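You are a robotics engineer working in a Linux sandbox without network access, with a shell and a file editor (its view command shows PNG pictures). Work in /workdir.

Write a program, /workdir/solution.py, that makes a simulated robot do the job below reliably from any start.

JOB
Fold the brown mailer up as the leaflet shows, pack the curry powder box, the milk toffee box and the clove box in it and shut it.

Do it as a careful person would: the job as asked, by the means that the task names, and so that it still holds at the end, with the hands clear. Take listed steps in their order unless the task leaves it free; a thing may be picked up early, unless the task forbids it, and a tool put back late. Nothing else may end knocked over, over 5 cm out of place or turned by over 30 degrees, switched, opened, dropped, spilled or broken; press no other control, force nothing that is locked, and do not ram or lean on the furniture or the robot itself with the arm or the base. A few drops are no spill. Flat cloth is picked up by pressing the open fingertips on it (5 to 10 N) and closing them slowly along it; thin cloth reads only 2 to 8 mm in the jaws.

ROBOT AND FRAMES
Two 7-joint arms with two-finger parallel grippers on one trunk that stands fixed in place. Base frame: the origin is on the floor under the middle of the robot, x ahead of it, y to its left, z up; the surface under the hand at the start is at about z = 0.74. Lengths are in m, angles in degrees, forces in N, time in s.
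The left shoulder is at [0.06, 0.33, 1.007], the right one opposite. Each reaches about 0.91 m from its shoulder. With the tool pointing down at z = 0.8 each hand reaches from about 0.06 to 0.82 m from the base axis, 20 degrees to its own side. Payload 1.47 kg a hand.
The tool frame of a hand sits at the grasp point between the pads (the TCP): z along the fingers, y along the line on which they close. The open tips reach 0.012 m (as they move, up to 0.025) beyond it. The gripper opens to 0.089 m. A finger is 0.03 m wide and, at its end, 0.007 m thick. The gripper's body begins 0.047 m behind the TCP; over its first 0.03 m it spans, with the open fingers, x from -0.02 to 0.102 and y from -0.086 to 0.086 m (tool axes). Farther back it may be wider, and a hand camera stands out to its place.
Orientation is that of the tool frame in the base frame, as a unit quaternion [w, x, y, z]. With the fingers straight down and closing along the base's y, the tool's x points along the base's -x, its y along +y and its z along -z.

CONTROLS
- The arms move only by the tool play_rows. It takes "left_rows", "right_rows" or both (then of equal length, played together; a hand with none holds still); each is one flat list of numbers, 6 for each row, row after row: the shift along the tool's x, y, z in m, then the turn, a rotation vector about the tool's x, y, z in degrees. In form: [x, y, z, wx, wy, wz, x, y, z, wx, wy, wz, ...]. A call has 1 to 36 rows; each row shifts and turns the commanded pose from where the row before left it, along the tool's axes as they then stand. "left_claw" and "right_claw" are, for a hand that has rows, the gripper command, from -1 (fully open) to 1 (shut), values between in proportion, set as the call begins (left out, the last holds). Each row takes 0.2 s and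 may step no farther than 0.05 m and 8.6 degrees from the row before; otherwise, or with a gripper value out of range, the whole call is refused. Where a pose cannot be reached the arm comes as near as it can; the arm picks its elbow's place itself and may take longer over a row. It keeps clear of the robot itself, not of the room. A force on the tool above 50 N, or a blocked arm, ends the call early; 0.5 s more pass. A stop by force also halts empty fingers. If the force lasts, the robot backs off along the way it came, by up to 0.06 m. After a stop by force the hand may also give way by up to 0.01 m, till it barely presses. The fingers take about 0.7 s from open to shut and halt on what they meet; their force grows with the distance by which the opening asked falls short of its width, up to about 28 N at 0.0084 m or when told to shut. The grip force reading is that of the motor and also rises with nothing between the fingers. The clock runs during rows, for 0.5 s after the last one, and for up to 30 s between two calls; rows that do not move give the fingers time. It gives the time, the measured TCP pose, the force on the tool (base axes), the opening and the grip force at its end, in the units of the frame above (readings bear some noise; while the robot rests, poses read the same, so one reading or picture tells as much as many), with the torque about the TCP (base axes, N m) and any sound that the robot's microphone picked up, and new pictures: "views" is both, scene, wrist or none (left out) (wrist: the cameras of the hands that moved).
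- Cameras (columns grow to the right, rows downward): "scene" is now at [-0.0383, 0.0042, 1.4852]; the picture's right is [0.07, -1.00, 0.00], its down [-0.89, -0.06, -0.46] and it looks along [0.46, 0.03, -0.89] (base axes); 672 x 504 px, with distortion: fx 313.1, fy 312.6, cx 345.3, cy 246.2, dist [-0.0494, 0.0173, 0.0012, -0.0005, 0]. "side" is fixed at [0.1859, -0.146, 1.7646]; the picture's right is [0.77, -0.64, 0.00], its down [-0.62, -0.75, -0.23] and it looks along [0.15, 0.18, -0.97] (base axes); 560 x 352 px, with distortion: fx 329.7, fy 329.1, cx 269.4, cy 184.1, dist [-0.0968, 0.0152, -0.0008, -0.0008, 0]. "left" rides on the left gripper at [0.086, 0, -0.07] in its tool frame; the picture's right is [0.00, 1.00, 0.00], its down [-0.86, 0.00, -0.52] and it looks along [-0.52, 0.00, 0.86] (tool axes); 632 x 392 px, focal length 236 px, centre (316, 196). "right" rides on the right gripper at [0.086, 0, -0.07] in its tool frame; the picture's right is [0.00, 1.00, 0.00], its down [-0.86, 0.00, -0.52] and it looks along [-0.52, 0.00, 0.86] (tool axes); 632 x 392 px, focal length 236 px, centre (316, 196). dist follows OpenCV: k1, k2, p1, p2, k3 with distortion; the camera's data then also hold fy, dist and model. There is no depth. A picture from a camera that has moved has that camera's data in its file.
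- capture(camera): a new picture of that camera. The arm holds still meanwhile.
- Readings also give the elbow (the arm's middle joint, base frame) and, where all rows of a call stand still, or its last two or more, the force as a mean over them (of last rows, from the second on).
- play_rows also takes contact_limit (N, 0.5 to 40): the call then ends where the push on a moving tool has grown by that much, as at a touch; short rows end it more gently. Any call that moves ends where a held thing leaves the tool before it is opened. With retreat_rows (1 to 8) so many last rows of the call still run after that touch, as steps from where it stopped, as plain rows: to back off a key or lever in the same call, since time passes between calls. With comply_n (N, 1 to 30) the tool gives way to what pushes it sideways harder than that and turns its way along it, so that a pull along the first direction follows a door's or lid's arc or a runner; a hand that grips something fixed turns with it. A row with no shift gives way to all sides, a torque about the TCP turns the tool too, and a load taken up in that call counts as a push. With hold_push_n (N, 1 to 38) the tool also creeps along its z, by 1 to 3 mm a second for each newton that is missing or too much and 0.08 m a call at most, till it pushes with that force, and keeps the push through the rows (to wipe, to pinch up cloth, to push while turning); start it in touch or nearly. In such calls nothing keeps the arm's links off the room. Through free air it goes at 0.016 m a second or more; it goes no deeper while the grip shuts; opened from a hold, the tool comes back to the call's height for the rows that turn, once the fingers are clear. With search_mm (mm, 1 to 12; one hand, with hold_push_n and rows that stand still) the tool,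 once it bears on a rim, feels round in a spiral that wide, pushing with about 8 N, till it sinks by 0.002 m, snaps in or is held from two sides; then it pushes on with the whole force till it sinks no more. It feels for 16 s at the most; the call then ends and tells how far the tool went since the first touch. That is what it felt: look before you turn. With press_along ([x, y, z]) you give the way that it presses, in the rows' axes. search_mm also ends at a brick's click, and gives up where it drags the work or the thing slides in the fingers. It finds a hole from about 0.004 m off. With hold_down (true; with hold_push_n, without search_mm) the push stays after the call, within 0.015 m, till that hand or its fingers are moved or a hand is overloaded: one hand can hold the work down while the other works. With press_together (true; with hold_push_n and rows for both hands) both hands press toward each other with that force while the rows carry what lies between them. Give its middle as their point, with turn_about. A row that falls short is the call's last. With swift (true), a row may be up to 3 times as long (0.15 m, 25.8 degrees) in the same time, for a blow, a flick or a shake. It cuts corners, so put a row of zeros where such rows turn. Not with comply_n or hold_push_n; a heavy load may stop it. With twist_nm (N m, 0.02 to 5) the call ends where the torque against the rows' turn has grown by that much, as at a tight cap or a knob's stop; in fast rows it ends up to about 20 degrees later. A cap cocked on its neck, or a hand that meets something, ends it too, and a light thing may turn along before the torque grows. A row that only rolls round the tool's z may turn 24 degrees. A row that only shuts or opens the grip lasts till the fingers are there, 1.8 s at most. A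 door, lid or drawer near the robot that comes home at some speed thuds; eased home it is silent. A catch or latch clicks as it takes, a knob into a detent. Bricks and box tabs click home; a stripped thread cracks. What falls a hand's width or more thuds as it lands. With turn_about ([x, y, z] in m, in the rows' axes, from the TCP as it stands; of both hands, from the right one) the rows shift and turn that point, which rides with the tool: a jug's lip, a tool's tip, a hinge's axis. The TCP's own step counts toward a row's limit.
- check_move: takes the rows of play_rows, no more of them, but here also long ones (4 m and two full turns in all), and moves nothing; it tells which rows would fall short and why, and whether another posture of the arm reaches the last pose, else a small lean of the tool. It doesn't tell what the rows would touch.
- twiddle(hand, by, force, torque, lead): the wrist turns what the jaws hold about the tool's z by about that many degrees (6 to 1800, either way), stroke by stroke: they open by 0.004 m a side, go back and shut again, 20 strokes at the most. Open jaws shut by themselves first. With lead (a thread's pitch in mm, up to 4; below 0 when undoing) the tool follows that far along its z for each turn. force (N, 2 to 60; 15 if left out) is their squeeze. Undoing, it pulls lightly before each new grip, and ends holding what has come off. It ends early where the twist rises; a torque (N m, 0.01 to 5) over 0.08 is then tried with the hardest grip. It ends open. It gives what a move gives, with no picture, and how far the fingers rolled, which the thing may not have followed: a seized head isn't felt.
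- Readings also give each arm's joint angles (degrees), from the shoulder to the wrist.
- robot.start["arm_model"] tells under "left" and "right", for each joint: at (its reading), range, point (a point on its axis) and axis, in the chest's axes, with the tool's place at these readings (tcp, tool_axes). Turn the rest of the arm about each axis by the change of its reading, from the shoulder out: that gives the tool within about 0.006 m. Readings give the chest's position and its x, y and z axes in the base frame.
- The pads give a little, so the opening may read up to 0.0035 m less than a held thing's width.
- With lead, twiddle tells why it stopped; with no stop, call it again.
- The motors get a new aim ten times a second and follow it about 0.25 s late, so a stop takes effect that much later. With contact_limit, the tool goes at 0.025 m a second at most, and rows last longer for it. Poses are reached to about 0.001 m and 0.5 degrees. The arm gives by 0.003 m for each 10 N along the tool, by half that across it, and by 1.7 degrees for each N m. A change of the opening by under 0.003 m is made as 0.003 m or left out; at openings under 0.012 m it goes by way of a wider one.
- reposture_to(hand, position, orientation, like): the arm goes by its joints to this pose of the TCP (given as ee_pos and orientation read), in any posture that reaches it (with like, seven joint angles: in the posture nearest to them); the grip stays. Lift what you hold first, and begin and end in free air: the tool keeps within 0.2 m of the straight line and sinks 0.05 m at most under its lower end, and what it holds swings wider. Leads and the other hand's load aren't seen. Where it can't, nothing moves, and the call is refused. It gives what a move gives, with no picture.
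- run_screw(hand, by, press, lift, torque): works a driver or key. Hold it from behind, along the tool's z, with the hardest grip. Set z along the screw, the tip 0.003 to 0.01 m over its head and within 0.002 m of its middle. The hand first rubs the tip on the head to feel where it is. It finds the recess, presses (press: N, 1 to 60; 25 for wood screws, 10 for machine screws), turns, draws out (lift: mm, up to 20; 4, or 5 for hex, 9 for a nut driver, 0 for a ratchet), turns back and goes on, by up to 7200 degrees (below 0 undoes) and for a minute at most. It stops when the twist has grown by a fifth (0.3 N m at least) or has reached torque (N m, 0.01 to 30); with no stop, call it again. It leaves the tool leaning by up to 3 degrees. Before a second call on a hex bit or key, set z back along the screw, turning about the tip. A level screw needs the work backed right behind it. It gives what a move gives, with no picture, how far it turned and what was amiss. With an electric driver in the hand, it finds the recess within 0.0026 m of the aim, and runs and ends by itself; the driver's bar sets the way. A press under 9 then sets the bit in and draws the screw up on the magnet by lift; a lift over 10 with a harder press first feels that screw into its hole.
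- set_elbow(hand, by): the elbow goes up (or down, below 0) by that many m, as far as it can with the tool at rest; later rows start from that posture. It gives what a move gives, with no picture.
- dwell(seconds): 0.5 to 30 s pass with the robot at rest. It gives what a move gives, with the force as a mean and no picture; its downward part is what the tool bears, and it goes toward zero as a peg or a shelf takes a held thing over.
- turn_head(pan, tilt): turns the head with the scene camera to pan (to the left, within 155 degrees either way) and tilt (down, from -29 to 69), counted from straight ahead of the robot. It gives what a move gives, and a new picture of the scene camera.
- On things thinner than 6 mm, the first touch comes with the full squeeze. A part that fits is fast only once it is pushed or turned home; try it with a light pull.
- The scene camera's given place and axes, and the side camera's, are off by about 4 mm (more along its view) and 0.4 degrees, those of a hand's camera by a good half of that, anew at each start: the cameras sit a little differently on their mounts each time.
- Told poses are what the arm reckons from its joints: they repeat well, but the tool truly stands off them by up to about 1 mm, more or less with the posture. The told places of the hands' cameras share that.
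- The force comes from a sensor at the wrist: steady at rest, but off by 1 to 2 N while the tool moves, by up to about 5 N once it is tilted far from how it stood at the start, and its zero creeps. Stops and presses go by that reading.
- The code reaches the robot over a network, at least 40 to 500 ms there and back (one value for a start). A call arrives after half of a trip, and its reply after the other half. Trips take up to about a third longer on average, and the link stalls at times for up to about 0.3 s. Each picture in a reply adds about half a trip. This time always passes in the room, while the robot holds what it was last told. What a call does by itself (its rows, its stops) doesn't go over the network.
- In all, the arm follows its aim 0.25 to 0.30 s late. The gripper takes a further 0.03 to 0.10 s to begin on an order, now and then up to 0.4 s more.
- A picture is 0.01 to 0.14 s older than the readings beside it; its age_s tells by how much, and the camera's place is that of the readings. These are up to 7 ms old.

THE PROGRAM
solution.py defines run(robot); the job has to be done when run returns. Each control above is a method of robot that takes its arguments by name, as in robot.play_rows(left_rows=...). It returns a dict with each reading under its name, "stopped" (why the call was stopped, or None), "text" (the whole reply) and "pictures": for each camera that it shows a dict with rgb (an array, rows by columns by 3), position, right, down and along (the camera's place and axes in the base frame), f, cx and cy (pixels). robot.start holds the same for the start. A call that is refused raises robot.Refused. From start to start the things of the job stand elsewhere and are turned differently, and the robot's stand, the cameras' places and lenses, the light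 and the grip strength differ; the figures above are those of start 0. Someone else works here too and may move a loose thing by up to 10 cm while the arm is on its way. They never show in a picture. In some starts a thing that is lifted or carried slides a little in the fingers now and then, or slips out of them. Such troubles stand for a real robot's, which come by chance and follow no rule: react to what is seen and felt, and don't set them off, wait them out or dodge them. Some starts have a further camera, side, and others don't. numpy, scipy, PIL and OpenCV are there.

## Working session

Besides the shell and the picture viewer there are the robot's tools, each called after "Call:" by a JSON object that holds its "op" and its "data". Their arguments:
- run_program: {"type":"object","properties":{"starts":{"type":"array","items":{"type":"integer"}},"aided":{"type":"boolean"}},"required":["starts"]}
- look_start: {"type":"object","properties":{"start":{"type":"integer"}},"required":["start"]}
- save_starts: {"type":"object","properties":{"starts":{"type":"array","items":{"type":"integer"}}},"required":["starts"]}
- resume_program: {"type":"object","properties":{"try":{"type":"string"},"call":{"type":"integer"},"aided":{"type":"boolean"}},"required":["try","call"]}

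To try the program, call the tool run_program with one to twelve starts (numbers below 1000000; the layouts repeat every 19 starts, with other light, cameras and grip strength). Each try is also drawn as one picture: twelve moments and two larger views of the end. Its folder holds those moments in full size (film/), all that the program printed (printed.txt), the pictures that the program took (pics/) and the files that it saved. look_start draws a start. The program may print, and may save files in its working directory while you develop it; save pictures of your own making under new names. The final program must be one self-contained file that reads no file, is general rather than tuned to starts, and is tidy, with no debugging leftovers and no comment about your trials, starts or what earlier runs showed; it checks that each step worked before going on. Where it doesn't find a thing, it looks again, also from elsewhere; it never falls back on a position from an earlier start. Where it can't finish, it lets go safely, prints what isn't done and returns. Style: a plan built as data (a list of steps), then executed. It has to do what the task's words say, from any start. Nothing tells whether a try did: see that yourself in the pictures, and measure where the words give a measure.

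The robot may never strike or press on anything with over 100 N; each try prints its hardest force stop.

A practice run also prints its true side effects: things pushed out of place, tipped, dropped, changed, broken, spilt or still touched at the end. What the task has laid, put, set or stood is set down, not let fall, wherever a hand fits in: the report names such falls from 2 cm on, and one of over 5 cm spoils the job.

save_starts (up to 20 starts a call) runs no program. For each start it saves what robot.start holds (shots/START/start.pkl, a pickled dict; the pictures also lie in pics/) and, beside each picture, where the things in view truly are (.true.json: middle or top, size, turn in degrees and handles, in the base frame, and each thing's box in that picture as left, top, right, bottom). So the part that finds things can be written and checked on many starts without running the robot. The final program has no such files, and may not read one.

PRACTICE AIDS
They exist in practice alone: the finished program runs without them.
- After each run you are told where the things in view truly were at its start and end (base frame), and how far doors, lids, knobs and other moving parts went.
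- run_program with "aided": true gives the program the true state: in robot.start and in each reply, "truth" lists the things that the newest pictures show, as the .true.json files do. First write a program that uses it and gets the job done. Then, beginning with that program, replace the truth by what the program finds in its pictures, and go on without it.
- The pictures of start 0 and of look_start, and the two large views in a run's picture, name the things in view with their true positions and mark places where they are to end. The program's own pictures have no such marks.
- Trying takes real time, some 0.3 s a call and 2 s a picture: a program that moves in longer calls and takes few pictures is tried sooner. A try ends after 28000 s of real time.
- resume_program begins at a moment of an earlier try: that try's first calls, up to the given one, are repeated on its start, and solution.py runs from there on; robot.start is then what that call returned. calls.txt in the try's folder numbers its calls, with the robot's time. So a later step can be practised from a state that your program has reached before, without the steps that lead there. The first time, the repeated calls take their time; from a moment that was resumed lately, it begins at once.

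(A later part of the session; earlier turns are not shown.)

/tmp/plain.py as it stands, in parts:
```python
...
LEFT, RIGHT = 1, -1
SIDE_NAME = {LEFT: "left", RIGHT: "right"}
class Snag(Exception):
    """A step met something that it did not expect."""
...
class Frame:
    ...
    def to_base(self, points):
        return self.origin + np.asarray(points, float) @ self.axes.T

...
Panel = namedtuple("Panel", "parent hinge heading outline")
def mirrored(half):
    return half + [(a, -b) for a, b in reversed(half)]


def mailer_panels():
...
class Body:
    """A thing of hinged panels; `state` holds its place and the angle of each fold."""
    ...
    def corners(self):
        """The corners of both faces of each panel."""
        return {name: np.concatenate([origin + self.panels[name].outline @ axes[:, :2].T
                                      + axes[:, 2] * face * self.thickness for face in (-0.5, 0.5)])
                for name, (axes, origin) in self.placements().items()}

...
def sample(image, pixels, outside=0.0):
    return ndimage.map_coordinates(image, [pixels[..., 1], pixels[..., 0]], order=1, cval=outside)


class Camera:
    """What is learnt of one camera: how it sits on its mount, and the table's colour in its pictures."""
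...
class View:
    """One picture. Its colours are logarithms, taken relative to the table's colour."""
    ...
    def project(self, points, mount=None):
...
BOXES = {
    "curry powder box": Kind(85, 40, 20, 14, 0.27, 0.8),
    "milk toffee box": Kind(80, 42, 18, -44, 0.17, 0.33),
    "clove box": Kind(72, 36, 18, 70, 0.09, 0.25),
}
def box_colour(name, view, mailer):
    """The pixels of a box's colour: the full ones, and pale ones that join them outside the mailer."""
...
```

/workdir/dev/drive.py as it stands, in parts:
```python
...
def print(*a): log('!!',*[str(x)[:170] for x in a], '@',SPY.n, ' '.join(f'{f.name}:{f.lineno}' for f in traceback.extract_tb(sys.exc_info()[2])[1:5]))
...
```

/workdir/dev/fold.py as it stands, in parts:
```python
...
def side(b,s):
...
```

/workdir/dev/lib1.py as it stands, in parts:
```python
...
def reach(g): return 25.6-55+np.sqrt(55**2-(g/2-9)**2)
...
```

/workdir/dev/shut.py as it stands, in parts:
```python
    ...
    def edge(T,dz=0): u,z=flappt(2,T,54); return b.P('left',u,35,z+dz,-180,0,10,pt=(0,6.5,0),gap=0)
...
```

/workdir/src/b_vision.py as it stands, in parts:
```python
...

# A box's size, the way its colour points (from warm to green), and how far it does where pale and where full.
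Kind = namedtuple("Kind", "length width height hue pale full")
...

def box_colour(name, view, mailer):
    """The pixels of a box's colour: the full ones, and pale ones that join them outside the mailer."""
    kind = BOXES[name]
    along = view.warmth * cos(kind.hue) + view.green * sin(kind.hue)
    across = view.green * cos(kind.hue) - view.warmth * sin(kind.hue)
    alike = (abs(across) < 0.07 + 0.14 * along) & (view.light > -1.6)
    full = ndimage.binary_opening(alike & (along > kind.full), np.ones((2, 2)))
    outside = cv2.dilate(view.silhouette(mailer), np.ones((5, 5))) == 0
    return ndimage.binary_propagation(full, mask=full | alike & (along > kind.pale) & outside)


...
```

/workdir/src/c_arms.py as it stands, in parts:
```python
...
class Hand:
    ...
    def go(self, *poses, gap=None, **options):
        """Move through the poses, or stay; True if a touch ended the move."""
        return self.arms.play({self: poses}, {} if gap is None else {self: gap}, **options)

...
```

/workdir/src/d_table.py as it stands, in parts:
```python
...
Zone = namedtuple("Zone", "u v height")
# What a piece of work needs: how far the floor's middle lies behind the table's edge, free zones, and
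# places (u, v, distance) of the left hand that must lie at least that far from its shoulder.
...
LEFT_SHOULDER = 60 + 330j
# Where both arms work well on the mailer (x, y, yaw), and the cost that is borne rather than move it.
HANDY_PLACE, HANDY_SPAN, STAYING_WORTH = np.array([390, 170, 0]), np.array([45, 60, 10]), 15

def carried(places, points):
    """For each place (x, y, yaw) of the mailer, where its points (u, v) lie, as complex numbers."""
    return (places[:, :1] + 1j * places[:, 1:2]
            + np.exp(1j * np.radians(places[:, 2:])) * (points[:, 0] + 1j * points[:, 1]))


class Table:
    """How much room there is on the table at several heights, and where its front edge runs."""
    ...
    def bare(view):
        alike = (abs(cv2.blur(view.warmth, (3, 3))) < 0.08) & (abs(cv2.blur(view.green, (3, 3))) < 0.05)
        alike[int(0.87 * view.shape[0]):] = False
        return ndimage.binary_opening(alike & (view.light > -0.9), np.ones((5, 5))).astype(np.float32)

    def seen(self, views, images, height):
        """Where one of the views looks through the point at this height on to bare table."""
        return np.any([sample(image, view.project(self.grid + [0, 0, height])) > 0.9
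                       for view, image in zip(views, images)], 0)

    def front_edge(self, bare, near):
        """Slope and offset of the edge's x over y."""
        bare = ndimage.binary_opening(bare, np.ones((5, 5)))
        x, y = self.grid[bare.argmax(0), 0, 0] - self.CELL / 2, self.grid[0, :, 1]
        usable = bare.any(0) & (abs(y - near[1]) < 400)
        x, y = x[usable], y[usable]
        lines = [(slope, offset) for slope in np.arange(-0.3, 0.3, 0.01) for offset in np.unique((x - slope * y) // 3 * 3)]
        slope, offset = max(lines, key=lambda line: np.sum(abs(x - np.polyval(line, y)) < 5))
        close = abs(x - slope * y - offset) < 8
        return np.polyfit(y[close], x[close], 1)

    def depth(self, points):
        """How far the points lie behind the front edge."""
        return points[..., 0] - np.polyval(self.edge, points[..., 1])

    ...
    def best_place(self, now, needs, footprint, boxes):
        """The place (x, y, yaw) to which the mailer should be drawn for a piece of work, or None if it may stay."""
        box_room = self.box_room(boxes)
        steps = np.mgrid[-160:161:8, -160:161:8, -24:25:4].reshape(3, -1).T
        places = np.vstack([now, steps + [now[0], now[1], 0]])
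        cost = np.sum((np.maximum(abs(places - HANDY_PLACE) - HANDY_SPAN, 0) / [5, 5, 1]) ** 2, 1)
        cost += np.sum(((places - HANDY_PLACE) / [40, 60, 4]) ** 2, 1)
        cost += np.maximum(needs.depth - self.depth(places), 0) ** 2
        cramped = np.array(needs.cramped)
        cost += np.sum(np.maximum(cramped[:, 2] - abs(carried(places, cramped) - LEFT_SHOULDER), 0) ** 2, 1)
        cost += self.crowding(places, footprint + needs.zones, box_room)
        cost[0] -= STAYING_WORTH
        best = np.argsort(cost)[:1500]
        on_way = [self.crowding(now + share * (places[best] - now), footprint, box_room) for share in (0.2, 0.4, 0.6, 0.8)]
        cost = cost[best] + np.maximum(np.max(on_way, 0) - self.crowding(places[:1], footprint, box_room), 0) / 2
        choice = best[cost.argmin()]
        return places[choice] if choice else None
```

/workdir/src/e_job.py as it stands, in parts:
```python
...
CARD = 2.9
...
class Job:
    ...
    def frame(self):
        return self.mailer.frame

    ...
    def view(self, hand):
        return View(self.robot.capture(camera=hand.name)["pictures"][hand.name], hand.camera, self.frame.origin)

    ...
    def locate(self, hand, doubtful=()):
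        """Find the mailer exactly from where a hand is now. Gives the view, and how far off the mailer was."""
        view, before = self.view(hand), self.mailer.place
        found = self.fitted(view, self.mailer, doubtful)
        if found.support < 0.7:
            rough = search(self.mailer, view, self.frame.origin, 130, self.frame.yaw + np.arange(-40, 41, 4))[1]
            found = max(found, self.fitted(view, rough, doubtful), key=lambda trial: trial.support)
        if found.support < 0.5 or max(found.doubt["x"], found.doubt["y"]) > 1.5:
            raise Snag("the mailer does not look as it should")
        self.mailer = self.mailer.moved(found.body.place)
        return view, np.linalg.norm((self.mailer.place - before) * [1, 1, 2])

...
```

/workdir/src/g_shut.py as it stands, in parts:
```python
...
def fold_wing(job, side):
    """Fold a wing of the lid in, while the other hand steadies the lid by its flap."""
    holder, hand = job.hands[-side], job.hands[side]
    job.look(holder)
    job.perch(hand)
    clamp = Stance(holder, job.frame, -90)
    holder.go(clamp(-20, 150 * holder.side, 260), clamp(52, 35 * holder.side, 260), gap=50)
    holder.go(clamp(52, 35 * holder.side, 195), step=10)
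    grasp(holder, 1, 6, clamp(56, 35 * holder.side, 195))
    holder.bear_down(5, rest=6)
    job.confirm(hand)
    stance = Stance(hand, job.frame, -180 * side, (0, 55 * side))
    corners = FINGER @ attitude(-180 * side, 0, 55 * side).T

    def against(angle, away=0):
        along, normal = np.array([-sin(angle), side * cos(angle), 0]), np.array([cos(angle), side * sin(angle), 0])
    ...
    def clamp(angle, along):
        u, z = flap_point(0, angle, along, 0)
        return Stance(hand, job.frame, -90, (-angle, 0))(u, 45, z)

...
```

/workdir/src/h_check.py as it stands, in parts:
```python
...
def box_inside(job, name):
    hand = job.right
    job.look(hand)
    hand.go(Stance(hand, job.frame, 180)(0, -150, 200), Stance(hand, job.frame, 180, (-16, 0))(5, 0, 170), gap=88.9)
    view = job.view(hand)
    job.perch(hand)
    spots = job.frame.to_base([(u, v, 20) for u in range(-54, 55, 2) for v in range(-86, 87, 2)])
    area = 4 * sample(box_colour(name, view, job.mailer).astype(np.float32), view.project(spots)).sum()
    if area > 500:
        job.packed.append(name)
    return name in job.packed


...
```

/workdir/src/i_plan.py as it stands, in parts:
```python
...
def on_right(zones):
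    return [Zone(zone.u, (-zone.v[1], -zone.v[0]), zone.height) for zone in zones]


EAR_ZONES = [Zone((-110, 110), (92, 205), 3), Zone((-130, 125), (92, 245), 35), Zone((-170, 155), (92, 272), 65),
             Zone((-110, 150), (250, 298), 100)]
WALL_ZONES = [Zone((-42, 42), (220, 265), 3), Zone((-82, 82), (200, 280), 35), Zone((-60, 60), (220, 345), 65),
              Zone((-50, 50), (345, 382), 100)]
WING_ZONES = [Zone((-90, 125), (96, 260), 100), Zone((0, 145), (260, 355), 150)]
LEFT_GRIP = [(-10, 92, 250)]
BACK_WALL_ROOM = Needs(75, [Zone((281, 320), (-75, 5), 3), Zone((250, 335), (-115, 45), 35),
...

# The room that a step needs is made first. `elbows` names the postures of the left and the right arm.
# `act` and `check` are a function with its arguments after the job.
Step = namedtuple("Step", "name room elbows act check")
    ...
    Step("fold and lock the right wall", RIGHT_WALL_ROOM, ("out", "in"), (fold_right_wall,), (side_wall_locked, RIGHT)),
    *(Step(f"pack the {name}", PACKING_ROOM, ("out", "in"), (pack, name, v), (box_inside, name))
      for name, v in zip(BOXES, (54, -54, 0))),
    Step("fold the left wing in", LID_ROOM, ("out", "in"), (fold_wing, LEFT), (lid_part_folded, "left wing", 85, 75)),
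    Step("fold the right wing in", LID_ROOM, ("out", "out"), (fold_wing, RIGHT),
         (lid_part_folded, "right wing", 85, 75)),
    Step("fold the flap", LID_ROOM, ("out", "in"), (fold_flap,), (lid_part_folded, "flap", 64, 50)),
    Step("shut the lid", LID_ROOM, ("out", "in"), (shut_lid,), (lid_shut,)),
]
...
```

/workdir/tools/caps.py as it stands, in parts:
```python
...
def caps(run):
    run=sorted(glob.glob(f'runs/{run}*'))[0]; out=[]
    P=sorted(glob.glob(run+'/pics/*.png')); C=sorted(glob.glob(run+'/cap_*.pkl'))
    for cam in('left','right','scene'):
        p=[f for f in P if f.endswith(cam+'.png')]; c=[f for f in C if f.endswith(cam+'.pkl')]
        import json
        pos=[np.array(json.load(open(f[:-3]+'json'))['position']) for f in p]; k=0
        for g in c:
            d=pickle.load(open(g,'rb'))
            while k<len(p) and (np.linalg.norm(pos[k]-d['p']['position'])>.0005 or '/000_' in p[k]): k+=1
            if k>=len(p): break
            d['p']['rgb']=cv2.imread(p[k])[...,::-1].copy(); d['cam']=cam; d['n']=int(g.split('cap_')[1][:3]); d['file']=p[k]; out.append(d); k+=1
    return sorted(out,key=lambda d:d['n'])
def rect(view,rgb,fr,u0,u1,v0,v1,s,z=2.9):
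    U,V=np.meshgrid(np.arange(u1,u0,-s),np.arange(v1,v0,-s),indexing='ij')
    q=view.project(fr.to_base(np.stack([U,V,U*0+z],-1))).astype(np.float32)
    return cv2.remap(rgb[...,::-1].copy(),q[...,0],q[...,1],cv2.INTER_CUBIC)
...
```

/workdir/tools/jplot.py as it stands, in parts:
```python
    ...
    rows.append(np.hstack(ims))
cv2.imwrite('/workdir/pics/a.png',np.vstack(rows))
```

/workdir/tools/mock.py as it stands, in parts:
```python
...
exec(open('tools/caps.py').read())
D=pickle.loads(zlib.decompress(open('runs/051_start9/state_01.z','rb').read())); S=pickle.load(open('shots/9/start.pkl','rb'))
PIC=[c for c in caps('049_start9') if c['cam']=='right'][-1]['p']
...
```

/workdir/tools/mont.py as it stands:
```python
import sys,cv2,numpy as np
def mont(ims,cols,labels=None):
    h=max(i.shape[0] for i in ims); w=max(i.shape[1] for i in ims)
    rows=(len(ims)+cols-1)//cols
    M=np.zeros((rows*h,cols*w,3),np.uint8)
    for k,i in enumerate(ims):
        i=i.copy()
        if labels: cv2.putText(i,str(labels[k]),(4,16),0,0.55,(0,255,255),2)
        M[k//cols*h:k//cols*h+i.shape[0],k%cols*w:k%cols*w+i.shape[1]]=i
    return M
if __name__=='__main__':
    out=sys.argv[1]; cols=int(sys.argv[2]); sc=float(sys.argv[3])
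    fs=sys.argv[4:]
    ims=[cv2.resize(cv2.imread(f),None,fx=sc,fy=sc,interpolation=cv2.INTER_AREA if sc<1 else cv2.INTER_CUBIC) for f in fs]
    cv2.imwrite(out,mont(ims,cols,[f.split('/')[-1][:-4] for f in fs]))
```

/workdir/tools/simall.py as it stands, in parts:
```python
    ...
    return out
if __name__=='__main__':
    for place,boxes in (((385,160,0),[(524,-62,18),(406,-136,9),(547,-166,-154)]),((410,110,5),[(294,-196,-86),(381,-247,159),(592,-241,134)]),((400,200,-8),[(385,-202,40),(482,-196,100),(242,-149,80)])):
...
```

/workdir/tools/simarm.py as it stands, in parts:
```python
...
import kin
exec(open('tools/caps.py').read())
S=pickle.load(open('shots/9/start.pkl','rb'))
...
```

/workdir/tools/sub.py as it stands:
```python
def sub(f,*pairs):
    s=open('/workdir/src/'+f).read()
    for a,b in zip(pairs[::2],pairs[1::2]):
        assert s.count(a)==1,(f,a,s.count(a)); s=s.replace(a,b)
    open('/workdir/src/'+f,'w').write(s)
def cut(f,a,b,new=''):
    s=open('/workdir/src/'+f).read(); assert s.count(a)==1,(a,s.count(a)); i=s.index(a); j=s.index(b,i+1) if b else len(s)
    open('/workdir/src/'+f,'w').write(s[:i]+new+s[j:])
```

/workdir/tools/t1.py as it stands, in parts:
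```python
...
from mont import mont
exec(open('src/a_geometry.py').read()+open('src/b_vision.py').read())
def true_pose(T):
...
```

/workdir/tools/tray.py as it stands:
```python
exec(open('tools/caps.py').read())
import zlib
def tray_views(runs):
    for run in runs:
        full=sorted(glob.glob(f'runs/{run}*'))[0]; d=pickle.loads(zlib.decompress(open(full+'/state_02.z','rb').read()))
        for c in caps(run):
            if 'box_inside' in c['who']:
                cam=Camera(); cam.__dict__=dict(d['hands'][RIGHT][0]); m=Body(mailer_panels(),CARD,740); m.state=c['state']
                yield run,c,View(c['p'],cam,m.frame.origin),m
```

```bash
cd /workdir && python3 - <<'E'
exec(open('tools/sub.py').read())
sub('i_plan.py','PACKING_ROOM, ("out", "in")','PACKING_ROOM, ("out", "out")',
'''    Step("fold the left wing in", LID_ROOM, ("out", "in"), (fold_wing, LEFT), (lid_part_folded, "left wing", 85, 75)),
    Step("fold the right wing in", LID_ROOM, ("out", "out"), (fold_wing, RIGHT),
         (lid_part_folded, "right wing", 85, 75)),
''','''    *(Step(f"fold the {name} wing in", LID_ROOM, ("out", "out"), (fold_wing, side),
           (lid_part_folded, f"{name} wing", 85, 75)) for side, name in SIDE_NAME.items()),
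''','"fold the flap", LID_ROOM, ("out", "in")','"fold the flap", LID_ROOM, ("out", "out")','"shut the lid", LID_ROOM, ("out", "in")','"shut the lid", LID_ROOM, ("out", "out")')
cut('i_plan.py','LEFT_GRIP = ','# The room that a step','''GRIP_REACH = [Reach(LEFT, -10, 92, 250, 600)]
BACK_WALL_ROOM = Needs(75, [Zone((281, 320), (-75, 5), 3), Zone((250, 335), (-115, 45), 35),
                            Zone((281, 365), (-100, 30), 100), Zone((-75, 55), (-250, -224), 35),
                            Zone((-32, 12), (-300, -250), 35)],
                       [Reach(LEFT, -20, 150, 170, 600), Reach(LEFT, 314, -35, 0, 678)])
EAR_ROOM = Needs(90, EAR_ZONES + on_right(EAR_ZONES), [Reach(LEFT, -87, 220, 232, 600), Reach(LEFT, -87, 150, 228, 600)])
LEFT_WALL_ROOM = Needs(90, WALL_ZONES + [Zone((120, 225), (-200, -20), 150)],
                       GRIP_REACH + [Reach(LEFT, 0, 160, 250, 600), Reach(RIGHT, 165, -55, 0, 725)])
RIGHT_WALL_ROOM = Needs(90, on_right(WALL_ZONES), GRIP_REACH)
PACKING_ROOM = Needs(90, [Zone((-100, 150), (-170, -92), 3)], GRIP_REACH)
LID_ROOM = Needs(90, WING_ZONES + on_right(WING_ZONES) + [Zone((57, 230), (-100, 20), 150)],
                 GRIP_REACH + [Reach(LEFT, -65, 100, 275, 600), Reach(RIGHT, 52, -35, 0, 635)])

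''')
cut('d_table.py','# What a piece of work needs','# Where both arms','''# A point of the mailer's frame that must lie between these distances from the shoulder on that side.
Reach = namedtuple("Reach", "side u v least most")
# What a piece of work needs; depth is how far the floor's middle lies behind the table's edge.
Needs = namedtuple("Needs", "depth zones reaches")
SHOULDERS = {LEFT: 60 + 330j, RIGHT: 60 - 330j}
''')
sub('d_table.py','np.array([390, 170, 0]), np.array([45, 60, 10])','np.array([395, 150, 0]), np.array([50, 70, 10])',
'''        cramped = np.array(needs.cramped)
        cost += np.sum(np.maximum(cramped[:, 2] - abs(carried(places, cramped) - LEFT_SHOULDER), 0) ** 2, 1)
''','''        for reach in needs.reaches:
            distance = abs(carried(places, np.array([[reach.u, reach.v]]))[:, 0] - SHOULDERS[reach.side])
            cost += (distance - np.clip(distance, reach.least, reach.most)) ** 2
''')
sub('e_job.py','max(found.doubt["x"], found.doubt["y"]) > 1.5','max(found.doubt["x"], found.doubt["y"]) > 3.5')
E
cat > tools/tab.py <<'E'
exec(open('tools/caps.py').read())
import zlib
def survey_views(run):
    full=sorted(glob.glob(f'runs/{run}*'))[0]; d=pickle.loads(zlib.decompress(open(full+'/state_01.z','rb').read()))
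    m=Body(mailer_panels(),CARD,740); m.state=d['state']; V=[]; cams={}
    for c in caps(run):
        if c['who'][-1]=='survey' and c['cam']!='scene' and c['n']<=d['n']:
            s=LEFT if c['cam']=='left' else RIGHT; cam=cams.setdefault(s,Camera()); cam.__dict__=dict(d['hands'][s][0]); V.append(View(c['p'],cam,m.frame.origin))
    boxes=[]
    for k,(st,q) in d['boxes'].items():
        b=Body({"box":Panel(None,(0,0),0,mirrored([(-q[0]/2,q[1]/2),(q[0]/2,q[1]/2)]))},q[2],0); b.state=st; boxes.append(b)
    return V[-6:],m,boxes
def draw(run):
    V,m,boxes=survey_views(run); T=Table(V,m,boxes); bare=T.seen(V,[T.bare(v) for v in V],0)
    im=np.zeros(bare.shape+(3,),np.uint8); im[bare]=160; im[abs(T.depth(T.grid))<3]=(0,0,255)
    im[abs(T.grid[...,0])<3]=(255,0,0)
    for c in m.corners().values():
        q=((c[:,:2]-T.grid[0,0,:2])/5)[:,::-1].astype(np.int32); cv2.polylines(im,[cv2.convexHull(q)],True,(0,200,255))
    im=im[::-1,::-1].copy(); cv2.putText(im,run+' %.2f %.0f'%tuple(T.edge),(2,12),0,.4,(0,255,0)); return im
if __name__=='__main__':
    I=[draw(r) for r in sys.argv[1:]]; I+= [I[0]*0]*(-len(I)%4); cv2.imwrite('pics/a.png',np.vstack([np.hstack(I[k:k+4]) for k in range(0,len(I),4)]))
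E
python3 tools/tab.py 053_start12 054_start12 053_start7 053_start14 053_start1/ 053_start2 053_start3 053_start13 2>&1 | tail -3
```

```text
    full=sorted(glob.glob(f'runs/{run}*'))[0]; d=pickle.loads(zlib.decompress(open(full+'/state_01.z','rb').read()))
                                                                              ~~~~^^^^^^^^^^^^^^^^^^^^^^^^^
NotADirectoryError: [Errno 20] Not a directory: 'runs/053_start1/calls.txt/state_01.z'
```

```bash
cd /workdir && sed -i "s#sorted(glob.glob(f'runs/{run}\*'))\[0\]#f'runs/{run}'#" tools/tab.py tools/caps.py tools/tray.py && python3 tools/tab.py 053_start12 054_start12 053_start7 053_start14 053_start1 053_start2 053_start3 053_start13 2>&1 | tail -3
```

```text
(no output)
```

View /workdir/pics/a.png

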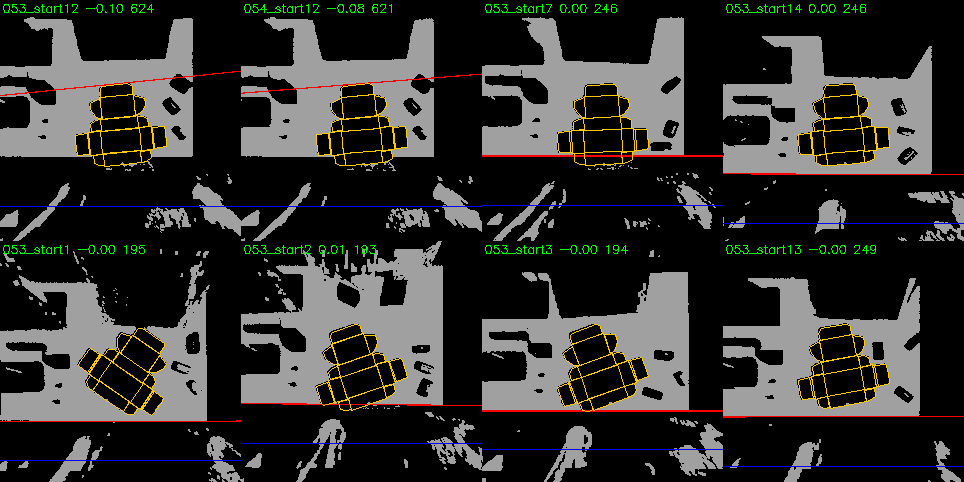

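```bash
cd /workdir && python3 - <<'E'
exec(open('tools/sub.py').read())
sub('d_table.py','''        x, y = self.grid[bare.argmax(0), 0, 0] - self.CELL / 2, self.grid[0, :, 1]
        usable = bare.any(0) & (abs(y - near[1]) < 400)
        x, y = x[usable], y[usable]
''','''        x, y = (self.grid[1:][bare[1:] & ~bare[:-1]][:, :2] - [self.CELL / 2, 0]).T
        usable = (abs(x - near[0] + 150) < 150) & (abs(y - near[1]) < 400)
        x, y = x[usable], y[usable]
        if len(x) < 10:
            raise Snag("the table's edge is not to be seen")
''')
E
python3 - <<'E'
import sys; sys.argv=['x']; exec(open('/workdir/tools/tab.py').read().split("if __name__")[0])
for r in sorted(glob.glob('runs/05[34]_*')):
    V,m,b=survey_views(r[5:]); print(r[5:],np.round(Table(V,m,b).edge*[100,1]),end='; ')
E
python3 - <<'E'
exec(open('/workdir/tools/tray.py').read())
I=[]
for run,c,v,m in tray_views(['053_start1','053_start4','051_start9']):
    spots=m.frame.to_base([(u,w,20) for u in range(-54,55,2) for w in range(-86,87,2)]); px=v.project(spots)
    W,G,L=(sample(a,px) for a in(v.warmth,v.green,v.light)); ok=L>-2.2
    print(run,c['n'],'curry',4*np.sum(ok&(W>1.25)&(G>.25)),'toffee',4*np.sum(ok&(W>.3)&(W<.85)&(G<-.18)),'clove',4*np.sum(ok&(W>.1)&(W<.6)&(G>.25)),'old',[int(4*sample(box_colour(n,v,m).astype(np.float32),px).sum()) for n in BOXES])
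    I.append(rect(v,c['p']['rgb'],m.frame,-70,70,-100,100,1,20))
I+=[I[0]*0]*(-len(I)%5); cv2.imwrite('pics/a.png',np.vstack([np.hstack(I[k:k+5]) for k in range(0,len(I),5)]))
E
```

```text
053_start1 [ -0. 195.]; 053_start12 [ -0. 247.]; 053_start13 [ -0. 249.]; 053_start14 [  0. 247.]; 053_start2 [  1. 193.]; 053_start3 [  0. 194.]; 053_start4 [  0. 296.]; 053_start7 [ -0. 246.]; 053_start8 [ -0. 245.]; 053_start9 [  0. 193.]; 054_start1 [  0. 196.]; 054_start12 [ -0. 247.]; 054_start13 [ -0. 248.]; 054_start2 [  1. 193.]; 054_start3 [  0. 194.]; 054_start4 [  0. 296.]; 054_start8 [ -0. 245.]; 054_start9 [  0. 194.]; 053_start1 392 curry 1456 toffee 0 clove 0 old [2708, 0, 0]
053_start1 419 curry 1404 toffee 1664 clove 0 old [2290, 1108, 0]
053_start1 442 curry 1512 toffee 1704 clove 968 old [2261, 1145, 383]
053_start1 481 curry 1592 toffee 1620 clove 1080 old [2212, 1104, 354]
053_start1 522 curry 1604 toffee 1592 clove 988 old [1926, 968, 374]
053_start4 453 curry 1580 toffee 0 clove 0 old [6578, 0, 0]
053_start4 480 curry 1584 toffee 1576 clove 0 old [4725, 431, 0]
053_start4 519 curry 1672 toffee 1604 clove 0 old [5004, 458, 0]
053_start4 560 curry 1596 toffee 1572 clove 0 old [4780, 354, 0]
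051_start9 426 curry 0 toffee 0 clove 0 old [213, 0, 0]
051_start9 463 curry 1276 toffee 0 clove 0 old [2298, 0, 0]
051_start9 490 curry 1428 toffee 1664 clove 0 old [2089, 1129, 0]
051_start9 513 curry 1272 toffee 1736 clove 1108 old [1942, 1218, 554]
```

```bash
cd /workdir && python3 - <<'E'
exec(open('tools/sub.py').read())
cut('b_vision.py',"# A box's size, the way","def box_colour",'''# A box's size; the way its colour points (from warm to green) and how far it does where pale and where full;
# and the least and the most warmth and green that it shows in the shade of the tray.
Kind = namedtuple("Kind", "length width height hue pale full shaded")
BOXES = {
    "curry powder box": Kind(85, 40, 20, 14, 0.27, 0.8, ((1.25, 0.25), (9, 9))),
    "milk toffee box": Kind(80, 42, 18, -44, 0.17, 0.33, ((0.3, -9), (0.85, -0.18))),
    "clove box": Kind(72, 36, 18, 70, 0.09, 0.25, ((0.1, 0.25), (0.6, 9))),
}


''')
sub('h_check.py','''    spots = job.frame.to_base([(u, v, 20) for u in range(-54, 55, 2) for v in range(-86, 87, 2)])
    area = 4 * sample(box_colour(name, view, job.mailer).astype(np.float32), view.project(spots)).sum()
    if area > 500:
''','''    pixels = view.project(job.frame.to_base([(u, v, 20) for u in range(-54, 55, 2) for v in range(-86, 87, 2)]))
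    colours = np.column_stack([sample(view.warmth, pixels), sample(view.green, pixels)])
    alike = np.all(colours == np.clip(colours, *BOXES[name].shaded), 1) & (sample(view.light, pixels) > -2.2)
    if 4 * alike.sum() > 400:
''')
sub('g_shut.py','''clamp(52, 35 * holder.side, 260), gap=50)
    holder.go(clamp(52, 35 * holder.side, 195), step=10)''','''clamp(48, 35 * holder.side, 260), gap=64)
    holder.go(clamp(48, 35 * holder.side, 195), step=10)''')
E
sh tools/b.sh && python3 tools/simall.py | head -14 && sh tools/b.sh dev/hook.py dev/drive.py
```

```text
## (385, 160, 0)
1 2 J7=-174@742 / . step 13
2 2 J7=-175@1053 / . step 19
3 2 . / . step 17
4 2 J4=172@1100 J7=-175@1098 / . step 18
5 1 . / . step 10
6 0 . / . step 10
7 1 . / . step 11
8 0 . / . step 11
9 0 . / . step 14
10 1 J7=-167@1385 / . step 16
11 1 . / . step 10
12 0 J4=169@1425 / . step 16
13 1 J4=175@742 / . step 35
```

Call:
{"op": "run_program", "data": {"starts": [0,5,6,7,10,11,12,14,15,16,17,18], "aided": true}}

```text
start 0: the program ran to its end; ended at 683 s after 288 calls; force stops 0; side effects: none; picture: runs/057_start0/film.png
truly, at the start (base frame, m): brown mailer middle [0.329, 0.158, 0.741], turned -57.0 degrees; curry powder box middle [0.385, -0.202, 0.75], turned 142.0 degrees; brown mailer inside top [0.332, 0.16, 0.743], turned -57.0 degrees; milk toffee box middle [0.482, -0.196, 0.749], turned 102.0 degrees; clove box middle [0.242, -0.149, 0.749], turned -91.0 degrees; cup lid middle [0.567, -0.35, 0.746], turned 90.0 degrees; cup lid middle [0.485, -0.372, 0.746], turned 90.0 degrees; cup lid middle [0.481, -0.454, 0.746], turned 90.0 degrees; box cover middle [0.65, -0.502, 0.767], turned 90.0 degrees; cup lid middle [0.485, -0.535, 0.746], turned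 90.0 degrees; brown mailer back wall middle [0.402, 0.205, 0.741], turned to -0.0 degrees (shut 90.0, open 0.0); brown mailer lid middle [0.473, 0.252, 0.741], turned to -0.0 degrees (shut 90.0, open 0.0); brown mailer right back ear middle [0.465, 0.106, 0.741], turned to 0.0 degrees (shut 90.0, open 0.0); brown mailer right lid wing middle [0.532, 0.162, 0.741], turned to 0.0 degrees (shut 90.0, open 0.0); brown mailer right outer wall middle [0.398, 0.052, 0.741], turned to -0.0 degrees (shut 90.0, open 0.0); brown mailer left back ear middle [0.337, 0.303, 0.741], turned to 0.0 degrees (shut 90.0, open 0.0)
truly, at the end (base frame, m): brown mailer middle [0.418, 0.095, 0.741], turned -90.0 degrees; curry powder box middle [0.385, -0.202, 0.75], turned 142.0 degrees; brown mailer inside top [0.422, 0.095, 0.743], turned -90.0 degrees; milk toffee box middle [0.482, -0.196, 0.749], turned 102.0 degrees; clove box middle [0.242, -0.149, 0.749], turned -91.0 degrees; brown mailer left front ear middle [0.375, 0.191, 0.777], turned to 83.9 degrees (shut 90.0, open 0.0); brown mailer right front ear middle [0.374, -0.002, 0.777], turned to 78.8 degrees (shut 90.0, open 0.0); brown mailer right back ear middle [0.485, -0.005, 0.778], turned to 72.4 degrees (shut 90.0, open 0.0); brown mailer left lid wing middle [0.555, 0.202, 0.823], turned to 0.0 degrees (shut 90.0, open 0.0); brown mailer right lid wing middle [0.555, -0.012, 0.823], turned to 0.1 degrees (shut 90.0, open 0.0); brown mailer left wall top middle [0.419, 0.256, 0.742], turned to -0.0 degrees (shut 90.0, open 0.0); brown mailer left outer wall middle [0.418, 0.222, 0.742], turned to 0.0 degrees (shut 90.0, open 0.0); brown mailer right wall top middle [0.418, -0.065, 0.742], turned to -0.5 degrees (shut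 90.0, open 0.0); brown mailer right outer wall middle [0.418, -0.031, 0.742], turned to 0.1 degrees (shut 90.0, open 0.0); brown mailer left inner wall middle [0.419, 0.289, 0.742], turned to -0.0 degrees (shut 90.0, open 0.0); brown mailer right inner wall middle [0.418, -0.098, 0.742], turned to 0.4 degrees (shut 90.0, open 0.0)
truly, parts that move: brown mailer back wall turns from 90 (shut) to 0 (open) degrees: -0 at the start, -0 to 114.8 on the way, 35.1 at the end; brown mailer lid turns from 90 (shut) to 0 (open) degrees: -0 at the start, -0.1 to 29 on the way, 21.8 at the end; brown mailer right back ear turns from 90 (shut) to 0 (open) degrees: 0 at the start, 0 to 125.2 on the way, 72.4 at the end; brown mailer right lid wing turns from 90 (shut) to 0 (open) degrees: 0 at the start, 0 to 0.1 on the way, 0.1 at the end; brown mailer right outer wall turns from 90 (shut) to 0 (open) degrees: -0 at the start, -1.6 to 1.1 on the way, 0.1 at the end; brown mailer left back ear turns from 90 (shut) to 0 (open) degrees: 0 at the start, -1.9 to 0.1 on the way, -1.5 at the end; brown mailer left lid wing turns from 90 (shut) to 0 (open) degrees: 0 at the start, 0 to 0.1 on the way, 0 at the end; brown mailer right front ear turns from 90 (shut) to 0 (open) degrees: -0 at the start, -20.6 to 135.4 on the way, 78.8 at the end

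start 5: the program ran to its end; ended at 509 s after 237 calls; force stops 0; side effects: none; picture: runs/057_start5/film.png
truly, at the start (base frame, m): brown mailer middle [0.365, 0.168, 0.741], turned -102.0 degrees; curry powder box middle [0.295, -0.126, 0.75], turned 116.0 degrees; brown mailer inside top [0.369, 0.167, 0.743], turned -102.0 degrees; milk toffee box middle [0.62, -0.108, 0.749], turned -75.0 degrees; clove box middle [0.452, -0.088, 0.749], turned -144.0 degrees; cup lid middle [0.485, -0.322, 0.746], turned 90.0 degrees; cup lid middle [0.567, -0.3, 0.746], turned 90.0 degrees; brown mailer right inner wall middle [0.325, -0.021, 0.741], turned to 0.0 degrees (shut 90.0, open 0.0); brown mailer left outer wall middle [0.391, 0.292, 0.741], turned to -0.0 degrees (shut 90.0, open 0.0); brown mailer left back ear middle [0.473, 0.265, 0.741], turned to 0.0 degrees (shut 90.0, open 0.0); brown mailer back wall middle [0.451, 0.15, 0.741], turned to -0.0 degrees (shut 90.0, open 0.0); brown mailer right wall top middle [0.332, 0.011, 0.741], turned to 0.0 degrees (shut 90.0, open 0.0); brown mailer right back ear middle [0.425, 0.035, 0.741], turned to 0.0 degrees (shut 90.0, open 0.0); cup lid middle [0.481, -0.404, 0.746], turned 90.0 degrees; brown mailer left wall top middle [0.399, 0.325, 0.741], turned to 0.0 degrees (shut 90.0, open 0.0); brown mailer right lid wing middle [0.512, 0.028, 0.741], turned to 0.0 degrees (shut 90.0, open 0.0)
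truly, at the end (base frame, m): brown mailer middle [0.35, 0.162, 0.742], turned -99.0 degrees; curry powder box middle [0.295, -0.126, 0.75], turned 116.0 degrees; brown mailer inside top [0.354, 0.162, 0.743], turned -99.0 degrees; milk toffee box middle [0.62, -0.108, 0.749], turned -75.0 degrees; clove box middle [0.452, -0.088, 0.749], turned -144.0 degrees; brown mailer right front ear middle [0.295, 0.074, 0.776], turned to 82.4 degrees (shut 90.0, open 0.0); brown mailer right wall top middle [0.324, 0.004, 0.742], turned to -0.6 degrees (shut 90.0, open 0.0); brown mailer right outer wall middle [0.33, 0.037, 0.742], turned to 0.1 degrees (shut 90.0, open 0.0); brown mailer right inner wall middle [0.319, -0.029, 0.741], turned to 0.6 degrees (shut 90.0, open 0.0); brown mailer right lid wing middle [0.48, 0.032, 0.812], turned to 0.0 degrees (shut 90.0, open 0.0); brown mailer right back ear middle [0.411, 0.033, 0.758], turned to -1.5 degrees (shut 90.0, open 0.0); brown mailer front wall middle [0.286, 0.173, 0.771], turned to 74.0 degrees (shut 90.0, open 0.0); brown mailer left front ear middle [0.303, 0.289, 0.769], turned to -7.3 degrees (shut 90.0, open 0.0); brown mailer lid middle [0.497, 0.138, 0.812], turned to 4.8 degrees (shut 90.0, open 0.0); brown mailer back wall middle [0.431, 0.149, 0.759], turned to 35.1 degrees (shut 90.0, open 0.0); brown mailer left lid wing middle [0.515, 0.243, 0.812], turned to 0.0 degrees (shut 90.0, open 0.0)
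truly, parts that move: brown mailer right inner wall turns from 90 (shut) to 0 (open) degrees: 0 at the start, 0 to 1.5 on the way, 0.6 at the end; brown mailer left outer wall turns from 90 (shut) to 0 (open) degrees: -0 at the start, -0 to 0.7 on the way, 0.1 at the end; brown mailer left back ear turns from 90 (shut) to 0 (open) degrees: 0 at the start, 0 to 0.1 on the way, 0.1 at the end; brown mailer back wall turns from 90 (shut) to 0 (open) degrees: -0 at the start, -0 to 113.3 on the way, 35.1 at the end; brown mailer right wall top turns from 90 (shut) to 0 (open) degrees: 0 at the start, -1.1 to 0.1 on the way, -0.6 at the end; brown mailer right back ear turns from 90 (shut) to 0 (open) degrees: 0 at the start, -2.2 to 0 on the way, -1.5 at the end; brown mailer left wall top turns from 90 (shut) to 0 (open) degrees: 0 at the start, -0.1 to 0 on the way, -0.1 at the end; brown mailer right lid wing turns from 90 (shut) to 0 (open) degrees: 0 at the start, 0 to 0 on the way, 0 at the end

start 6: the program ran to its end; ended at 1569 s after 702 calls; force stops 0; side effects: mailer is still touched; picture: runs/057_start6/film.png
truly, at the start (base frame, m): brown mailer middle [0.373, 0.201, 0.741], turned -100.0 degrees; curry powder box middle [0.313, -0.089, 0.75], turned 121.0 degrees; brown mailer inside top [0.377, 0.2, 0.743], turned -100.0 degrees; milk toffee box middle [0.53, -0.024, 0.749], turned -25.0 degrees; clove box middle [0.469, -0.117, 0.749], turned -96.0 degrees; brown mailer left back ear middle [0.477, 0.302, 0.741], turned to 0.0 degrees (shut 90.0, open 0.0); brown mailer left outer wall middle [0.394, 0.326, 0.741], turned to -0.0 degrees (shut 90.0, open 0.0); brown mailer back wall middle [0.459, 0.186, 0.741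], turned to -0.0 degrees (shut 90.0, open 0.0); brown mailer left wall top middle [0.4, 0.359, 0.741], turned to 0.0 degrees (shut 90.0, open 0.0); brown mailer left lid wing middle [0.562, 0.277, 0.741], turned to 0.0 degrees (shut 90.0, open 0.0); brown mailer left inner wall middle [0.406, 0.392, 0.741], turned to 0.0 degrees (shut 90.0, open 0.0); brown mailer lid middle [0.543, 0.171, 0.741], turned to -0.0 degrees (shut 90.0, open 0.0); press spindle middle [0.495, 0.505, 0.789], turned 0.0 degrees; brown mailer left front ear middle [0.309, 0.331, 0.741], turned to -0.0 degrees (shut 90.0, open 0.0); brown mailer front wall middle [0.287, 0.216, 0.741], turned to 0.0 degrees (shut 90.0, open 0.0); spindle holder middle [0.495, 0.505, 0.766], turned -90.0 degrees
truly, at the end (base frame, m): brown mailer middle [0.219, 0.197, 0.741], turned -114.0 degrees; curry powder box middle [0.256, 0.254, 0.753], turned 156.0 degrees; brown mailer inside top [0.223, 0.196, 0.743], turned -114.0 degrees; milk toffee box middle [0.207, 0.136, 0.752], turned -26.0 degrees; clove box middle [0.229, 0.194, 0.752], turned -25.0 degrees; brown mailer tuck flap middle [0.228, 0.193, 0.918], turned to 61.2 degrees (shut 90.0, open 0.0); brown mailer left lid wing middle [0.277, 0.266, 0.853], turned to 84.3 degrees (shut 90.0, open 0.0); brown mailer right lid wing middle [0.205, 0.107, 0.853], turned to 79.8 degrees (shut 90.0, open 0.0); brown mailer left wall top middle [0.258, 0.282, 0.803], turned to 85.0 degrees (shut 90.0, open 0.0); brown mailer right wall top middle [0.181, 0.113, 0.802], turned to 91.3 degrees (shut 90.0, open 0.0); brown mailer lid middle [0.261, 0.178, 0.856], turned to 10.9 degrees (shut 90.0, open 0.0); brown mailer left outer wall middle [0.259,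 0.285, 0.772], turned to 89.6 degrees (shut 90.0, open 0.0); brown mailer left inner wall middle [0.256, 0.278, 0.773], turned to 94.3 degrees (shut 90.0, open 0.0); brown mailer right outer wall middle [0.179, 0.11, 0.772], turned to 89.5 degrees (shut 90.0, open 0.0); brown mailer left front ear middle [0.229, 0.295, 0.771], turned to 89.5 degrees (shut 90.0, open 0.0); brown mailer right inner wall middle [0.182, 0.116, 0.772], turned to 88.0 degrees (shut 90.0, open 0.0)
truly, parts that move: brown mailer left back ear turns from 90 (shut) to 0 (open) degrees: 0 at the start, -22.7 to 133.7 on the way, 89.5 at the end; brown mailer left outer wall turns from 90 (shut) to 0 (open) degrees: -0 at the start, -0 to 90.4 on the way, 89.6 at the end; brown mailer back wall turns from 90 (shut) to 0 (open) degrees: -0 at the start, -0 to 146.3 on the way, 89.9 at the end; brown mailer left wall top turns from 90 (shut) to 0 (open) degrees: 0 at the start, 0 to 99.2 on the way, 85 at the end; brown mailer left lid wing turns from 90 (shut) to 0 (open) degrees: 0 at the start, 0 to 144.2 on the way, 84.3 at the end; brown mailer left inner wall turns from 90 (shut) to 0 (open) degrees: 0 at the start, 0 to 109.7 on the way, 94.3 at the end; brown mailer lid turns from 90 (shut) to 0 (open) degrees: -0 at the start, -1 to 27.8 on the way, 10.9 at the end; brown mailer left front ear turns from 90 (shut) to 0 (open) degrees: -0 at the start, -13.9 to 136.9 on the way, 89.5 at the end

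start 7: the program ran to its end; ended at 785 s after 360 calls; force stops 3, the hardest at 53 N; side effects: none; picture: runs/057_start7/film.png
truly, at the start (base frame, m): brown mailer middle [0.323, 0.092, 0.741], turned -88.0 degrees; curry powder box middle [0.294, -0.196, 0.75], turned -86.0 degrees; brown mailer inside top [0.327, 0.092, 0.743], turned -88.0 degrees; milk toffee box middle [0.381, -0.247, 0.749], turned 159.0 degrees; clove box middle [0.592, -0.241, 0.749], turned 134.0 degrees; brown mailer back wall middle [0.41, 0.095, 0.741], turned to -0.0 degrees (shut 90.0, open 0.0); brown mailer lid middle [0.495, 0.098, 0.741], turned to -0.0 degrees (shut 90.0, open 0.0); brown mailer left lid wing middle [0.492, 0.205, 0.741], turned to 0.0 degrees (shut 90.0, open 0.0); brown mailer left back ear middle [0.404, 0.212, 0.741], turned to 0.0 degrees (shut 90.0, open 0.0); brown mailer tuck flap middle [0.577, 0.101, 0.741], turned to -0.0 degrees (shut 90.0, open 0.0); brown mailer right lid wing middle [0.5, -0.009, 0.741], turned to 0.0 degrees (shut 90.0, open 0.0); brown mailer right back ear middle [0.413, -0.023, 0.741], turned to 0.0 degrees (shut 90.0, open 0.0); brown mailer left outer wall middle [0.318, 0.218, 0.741], turned to -0.0 degrees (shut 90.0, open 0.0); brown mailer right outer wall middle [0.328, -0.035, 0.741], turned to -0.0 degrees (shut 90.0, open 0.0); brown mailer left wall top middle [0.317, 0.252, 0.741], turned to 0.0 degrees (shut 90.0, open 0.0); brown mailer front wall middle [0.236, 0.088, 0.741], turned to -0.0 degrees (shut 90.0, open 0.0)
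truly, at the end (base frame, m): brown mailer middle [0.397, 0.144, 0.741], turned -90.0 degrees; curry powder box middle [0.294, -0.196, 0.75], turned -86.0 degrees; brown mailer inside top [0.401, 0.144, 0.743], turned -90.0 degrees; milk toffee box middle [0.381, -0.247, 0.749], turned 159.0 degrees; clove box middle [0.592, -0.241, 0.749], turned 134.0 degrees; brown mailer right lid wing middle [0.457, 0.038, 0.858], turned to -0.0 degrees (shut 90.0, open 0.0); brown mailer tuck flap middle [0.457, 0.145, 0.939], turned to 1.0 degrees (shut 90.0, open 0.0); brown mailer lid middle [0.456, 0.145, 0.857], turned to 0.5 degrees (shut 90.0, open 0.0); brown mailer left lid wing middle [0.456, 0.252, 0.858], turned to -0.0 degrees (shut 90.0, open 0.0); brown mailer right front ear middle [0.366, 0.047, 0.771], turned to 80.5 degrees (shut 90.0, open 0.0); brown mailer right back ear middle [0.431, 0.046, 0.771], turned to 77.3 degrees (shut 90.0, open 0.0); brown mailer right wall top middle [0.398, -0.016, 0.742], turned to -0.3 degrees (shut 90.0, open 0.0); brown mailer right outer wall middle [0.398, 0.018, 0.742], turned to 0.0 degrees (shut 90.0, open 0.0); brown mailer right inner wall middle [0.399, -0.049, 0.742], turned to 0.3 degrees (shut 90.0, open 0.0); brown mailer left wall top middle [0.397, 0.237, 0.803], turned to 85.7 degrees (shut 90.0, open 0.0); brown mailer front wall middle [0.341, 0.144, 0.772], turned to 89.9 degrees (shut 90.0, open 0.0)
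truly, parts that move: brown mailer back wall turns from 90 (shut) to 0 (open) degrees: -0 at the start, -0 to 146.8 on the way, 88.6 at the end; brown mailer lid turns from 90 (shut) to 0 (open) degrees: -0 at the start, -0.1 to 14 on the way, 0.5 at the end; brown mailer left lid wing turns from 90 (shut) to 0 (open) degrees: 0 at the start, 0 to 0.1 on the way, -0 at the end; brown mailer left back ear turns from 90 (shut) to 0 (open) degrees: 0 at the start, -23.9 to 133.5 on the way, 89.5 at the end; brown mailer tuck flap turns from 90 (shut) to 0 (open) degrees: -0 at the start, -0 to 4.4 on the way, 1 at the end; brown mailer right lid wing turns from 90 (shut) to 0 (open) degrees: 0 at the start, 0 to 0 on the way, -0 at the end; brown mailer right back ear turns from 90 (shut) to 0 (open) degrees: 0 at the start, -23.9 to 133.5 on the way, 77.3 at the end; brown mailer left outer wall turns from 90 (shut) to 0 (open) degrees: -0 at the start, -0 to 90.4 on the way, 89.5 at the end

start 10: the program ran to its end; ended at 886 s after 425 calls; force stops 5, the hardest at 50 N; side effects: none; picture: runs/057_start10/film.png
truly, at the start (base frame, m): brown mailer middle [0.397, 0.142, 0.741], turned -60.0 degrees; curry powder box middle [0.383, -0.155, 0.75], turned 84.0 degrees; brown mailer inside top [0.4, 0.144, 0.743], turned -60.0 degrees; milk toffee box middle [0.517, -0.117, 0.749], turned 173.0 degrees; clove box middle [0.527, -0.213, 0.749], turned -154.0 degrees; cup lid middle [0.617, -0.35, 0.746], turned 90.0 degrees; cup lid middle [0.535, -0.372, 0.746], turned 90.0 degrees; cup lid middle [0.531, -0.454, 0.746], turned 90.0 degrees; brown mailer back wall middle [0.473, 0.186, 0.741], turned to -0.0 degrees (shut 90.0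, open 0.0); brown mailer left back ear middle [0.413, 0.287, 0.741], turned to 0.0 degrees (shut 90.0, open 0.0); brown mailer left outer wall middle [0.334, 0.252, 0.741], turned to -0.0 degrees (shut 90.0, open 0.0); brown mailer lid middle [0.546, 0.228, 0.741], turned to -0.0 degrees (shut 90.0, open 0.0); brown mailer front wall middle [0.322, 0.099, 0.741], turned to 0.0 degrees (shut 90.0, open 0.0); brown mailer right back ear middle [0.53, 0.083, 0.741], turned to 0.0 degrees (shut 90.0, open 0.0); brown mailer right outer wall middle [0.46, 0.033, 0.741], turned to -0.0 degrees (shut 90.0, open 0.0); brown mailer left wall top middle [0.317, 0.281, 0.741], turned to 0.0 degrees (shut 90.0, open 0.0)
truly, at the end (base frame, m): brown mailer middle [0.397, 0.171, 0.741], turned -89.0 degrees; curry powder box middle [0.383, -0.155, 0.75], turned 84.0 degrees; brown mailer inside top [0.401, 0.171, 0.743], turned -89.0 degrees; milk toffee box middle [0.517, -0.117, 0.749], turned 173.0 degrees; clove box middle [0.527, -0.213, 0.749], turned -154.0 degrees; brown mailer right lid wing middle [0.457, 0.064, 0.858], turned to 0.0 degrees (shut 90.0, open 0.0); brown mailer tuck flap middle [0.456, 0.171, 0.939], turned to 0.9 degrees (shut 90.0, open 0.0); brown mailer left lid wing middle [0.455, 0.278, 0.858], turned to -0.1 degrees (shut 90.0, open 0.0); brown mailer lid middle [0.456, 0.171, 0.857], turned to 0.6 degrees (shut 90.0, open 0.0); brown mailer right front ear middle [0.367, 0.074, 0.771], turned to 82.2 degrees (shut 90.0, open 0.0); brown mailer right back ear middle [0.431, 0.072, 0.771], turned to 75.3 degrees (shut 90.0, open 0.0); brown mailer right wall top middle [0.399, 0.01, 0.742], turned to -0.1 degrees (shut 90.0, open 0.0); brown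 mailer right outer wall middle [0.399, 0.044, 0.742], turned to 0.5 degrees (shut 90.0, open 0.0); brown mailer right inner wall middle [0.399, -0.023, 0.742], turned to 0.2 degrees (shut 90.0, open 0.0); brown mailer left wall top middle [0.396, 0.263, 0.802], turned to 93.1 degrees (shut 90.0, open 0.0); brown mailer front wall middle [0.341, 0.17, 0.772], turned to 89.8 degrees (shut 90.0, open 0.0)
truly, parts that move: brown mailer back wall turns from 90 (shut) to 0 (open) degrees: -0 at the start, -0.1 to 146.6 on the way, 88.8 at the end; brown mailer left back ear turns from 90 (shut) to 0 (open) degrees: 0 at the start, -23.6 to 130.6 on the way, 89.5 at the end; brown mailer left outer wall turns from 90 (shut) to 0 (open) degrees: -0 at the start, -0 to 90.4 on the way, 89.6 at the end; brown mailer lid turns from 90 (shut) to 0 (open) degrees: -0 at the start, -0.1 to 14.1 on the way, 0.6 at the end; brown mailer front wall turns from 90 (shut) to 0 (open) degrees: 0 at the start, 0 to 142.8 on the way, 89.8 at the end; brown mailer right back ear turns from 90 (shut) to 0 (open) degrees: 0 at the start, -23.6 to 130.3 on the way, 75.3 at the end; brown mailer right outer wall turns from 90 (shut) to 0 (open) degrees: -0 at the start, -2.6 to 0.5 on the way, 0.5 at the end; brown mailer left wall top turns from 90 (shut) to 0 (open) degrees: 0 at the start, 0 to 98.4 on the way, 93.1 at the end

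start 11: the program ran to its end; ended at 1220 s after 573 calls; force stops 0; side effects: none; picture: runs/057_start11/film.png
truly, at the start (base frame, m): brown mailer middle [0.427, 0.208, 0.741], turned -82.0 degrees; curry powder box middle [0.334, -0.08, 0.75], turned -175.0 degrees; brown mailer inside top [0.431, 0.209, 0.743], turned -82.0 degrees; milk toffee box middle [0.37, -0.202, 0.749], turned 85.0 degrees; clove box middle [0.605, 0.03, 0.749], turned 93.0 degrees; brown mailer right inner wall middle [0.453, 0.016, 0.741], turned to 0.0 degrees (shut 90.0, open 0.0); cup lid middle [0.535, -0.322, 0.746], turned 90.0 degrees; brown mailer front wall middle [0.341, 0.197, 0.741], turned to 0.0 degrees (shut 90.0, open 0.0); brown mailer right wall top middle [0.449, 0.049, 0.741], turned to 0.0 degrees (shut 90.0, open 0.0); brown mailer left outer wall middle [0.41, 0.334, 0.741], turned to -0.0 degrees (shut 90.0, open 0.0); brown mailer left front ear middle [0.327, 0.313, 0.741], turned to -0.0 degrees (shut 90.0, open 0.0); brown mailer back wall middle [0.514, 0.22, 0.741], turned to -0.0 degrees (shut 90.0, open 0.0); cup lid middle [0.617, -0.3, 0.746], turned 90.0 degrees; brown mailer left wall top middle [0.406, 0.367, 0.741], turned to 0.0 degrees (shut 90.0, open 0.0); brown mailer left back ear middle [0.496, 0.336, 0.741], turned to 0.0 degrees (shut 90.0, open 0.0); brown mailer right outer wall middle [0.444, 0.083, 0.741], turned to -0.0 degrees (shut 90.0, open 0.0)
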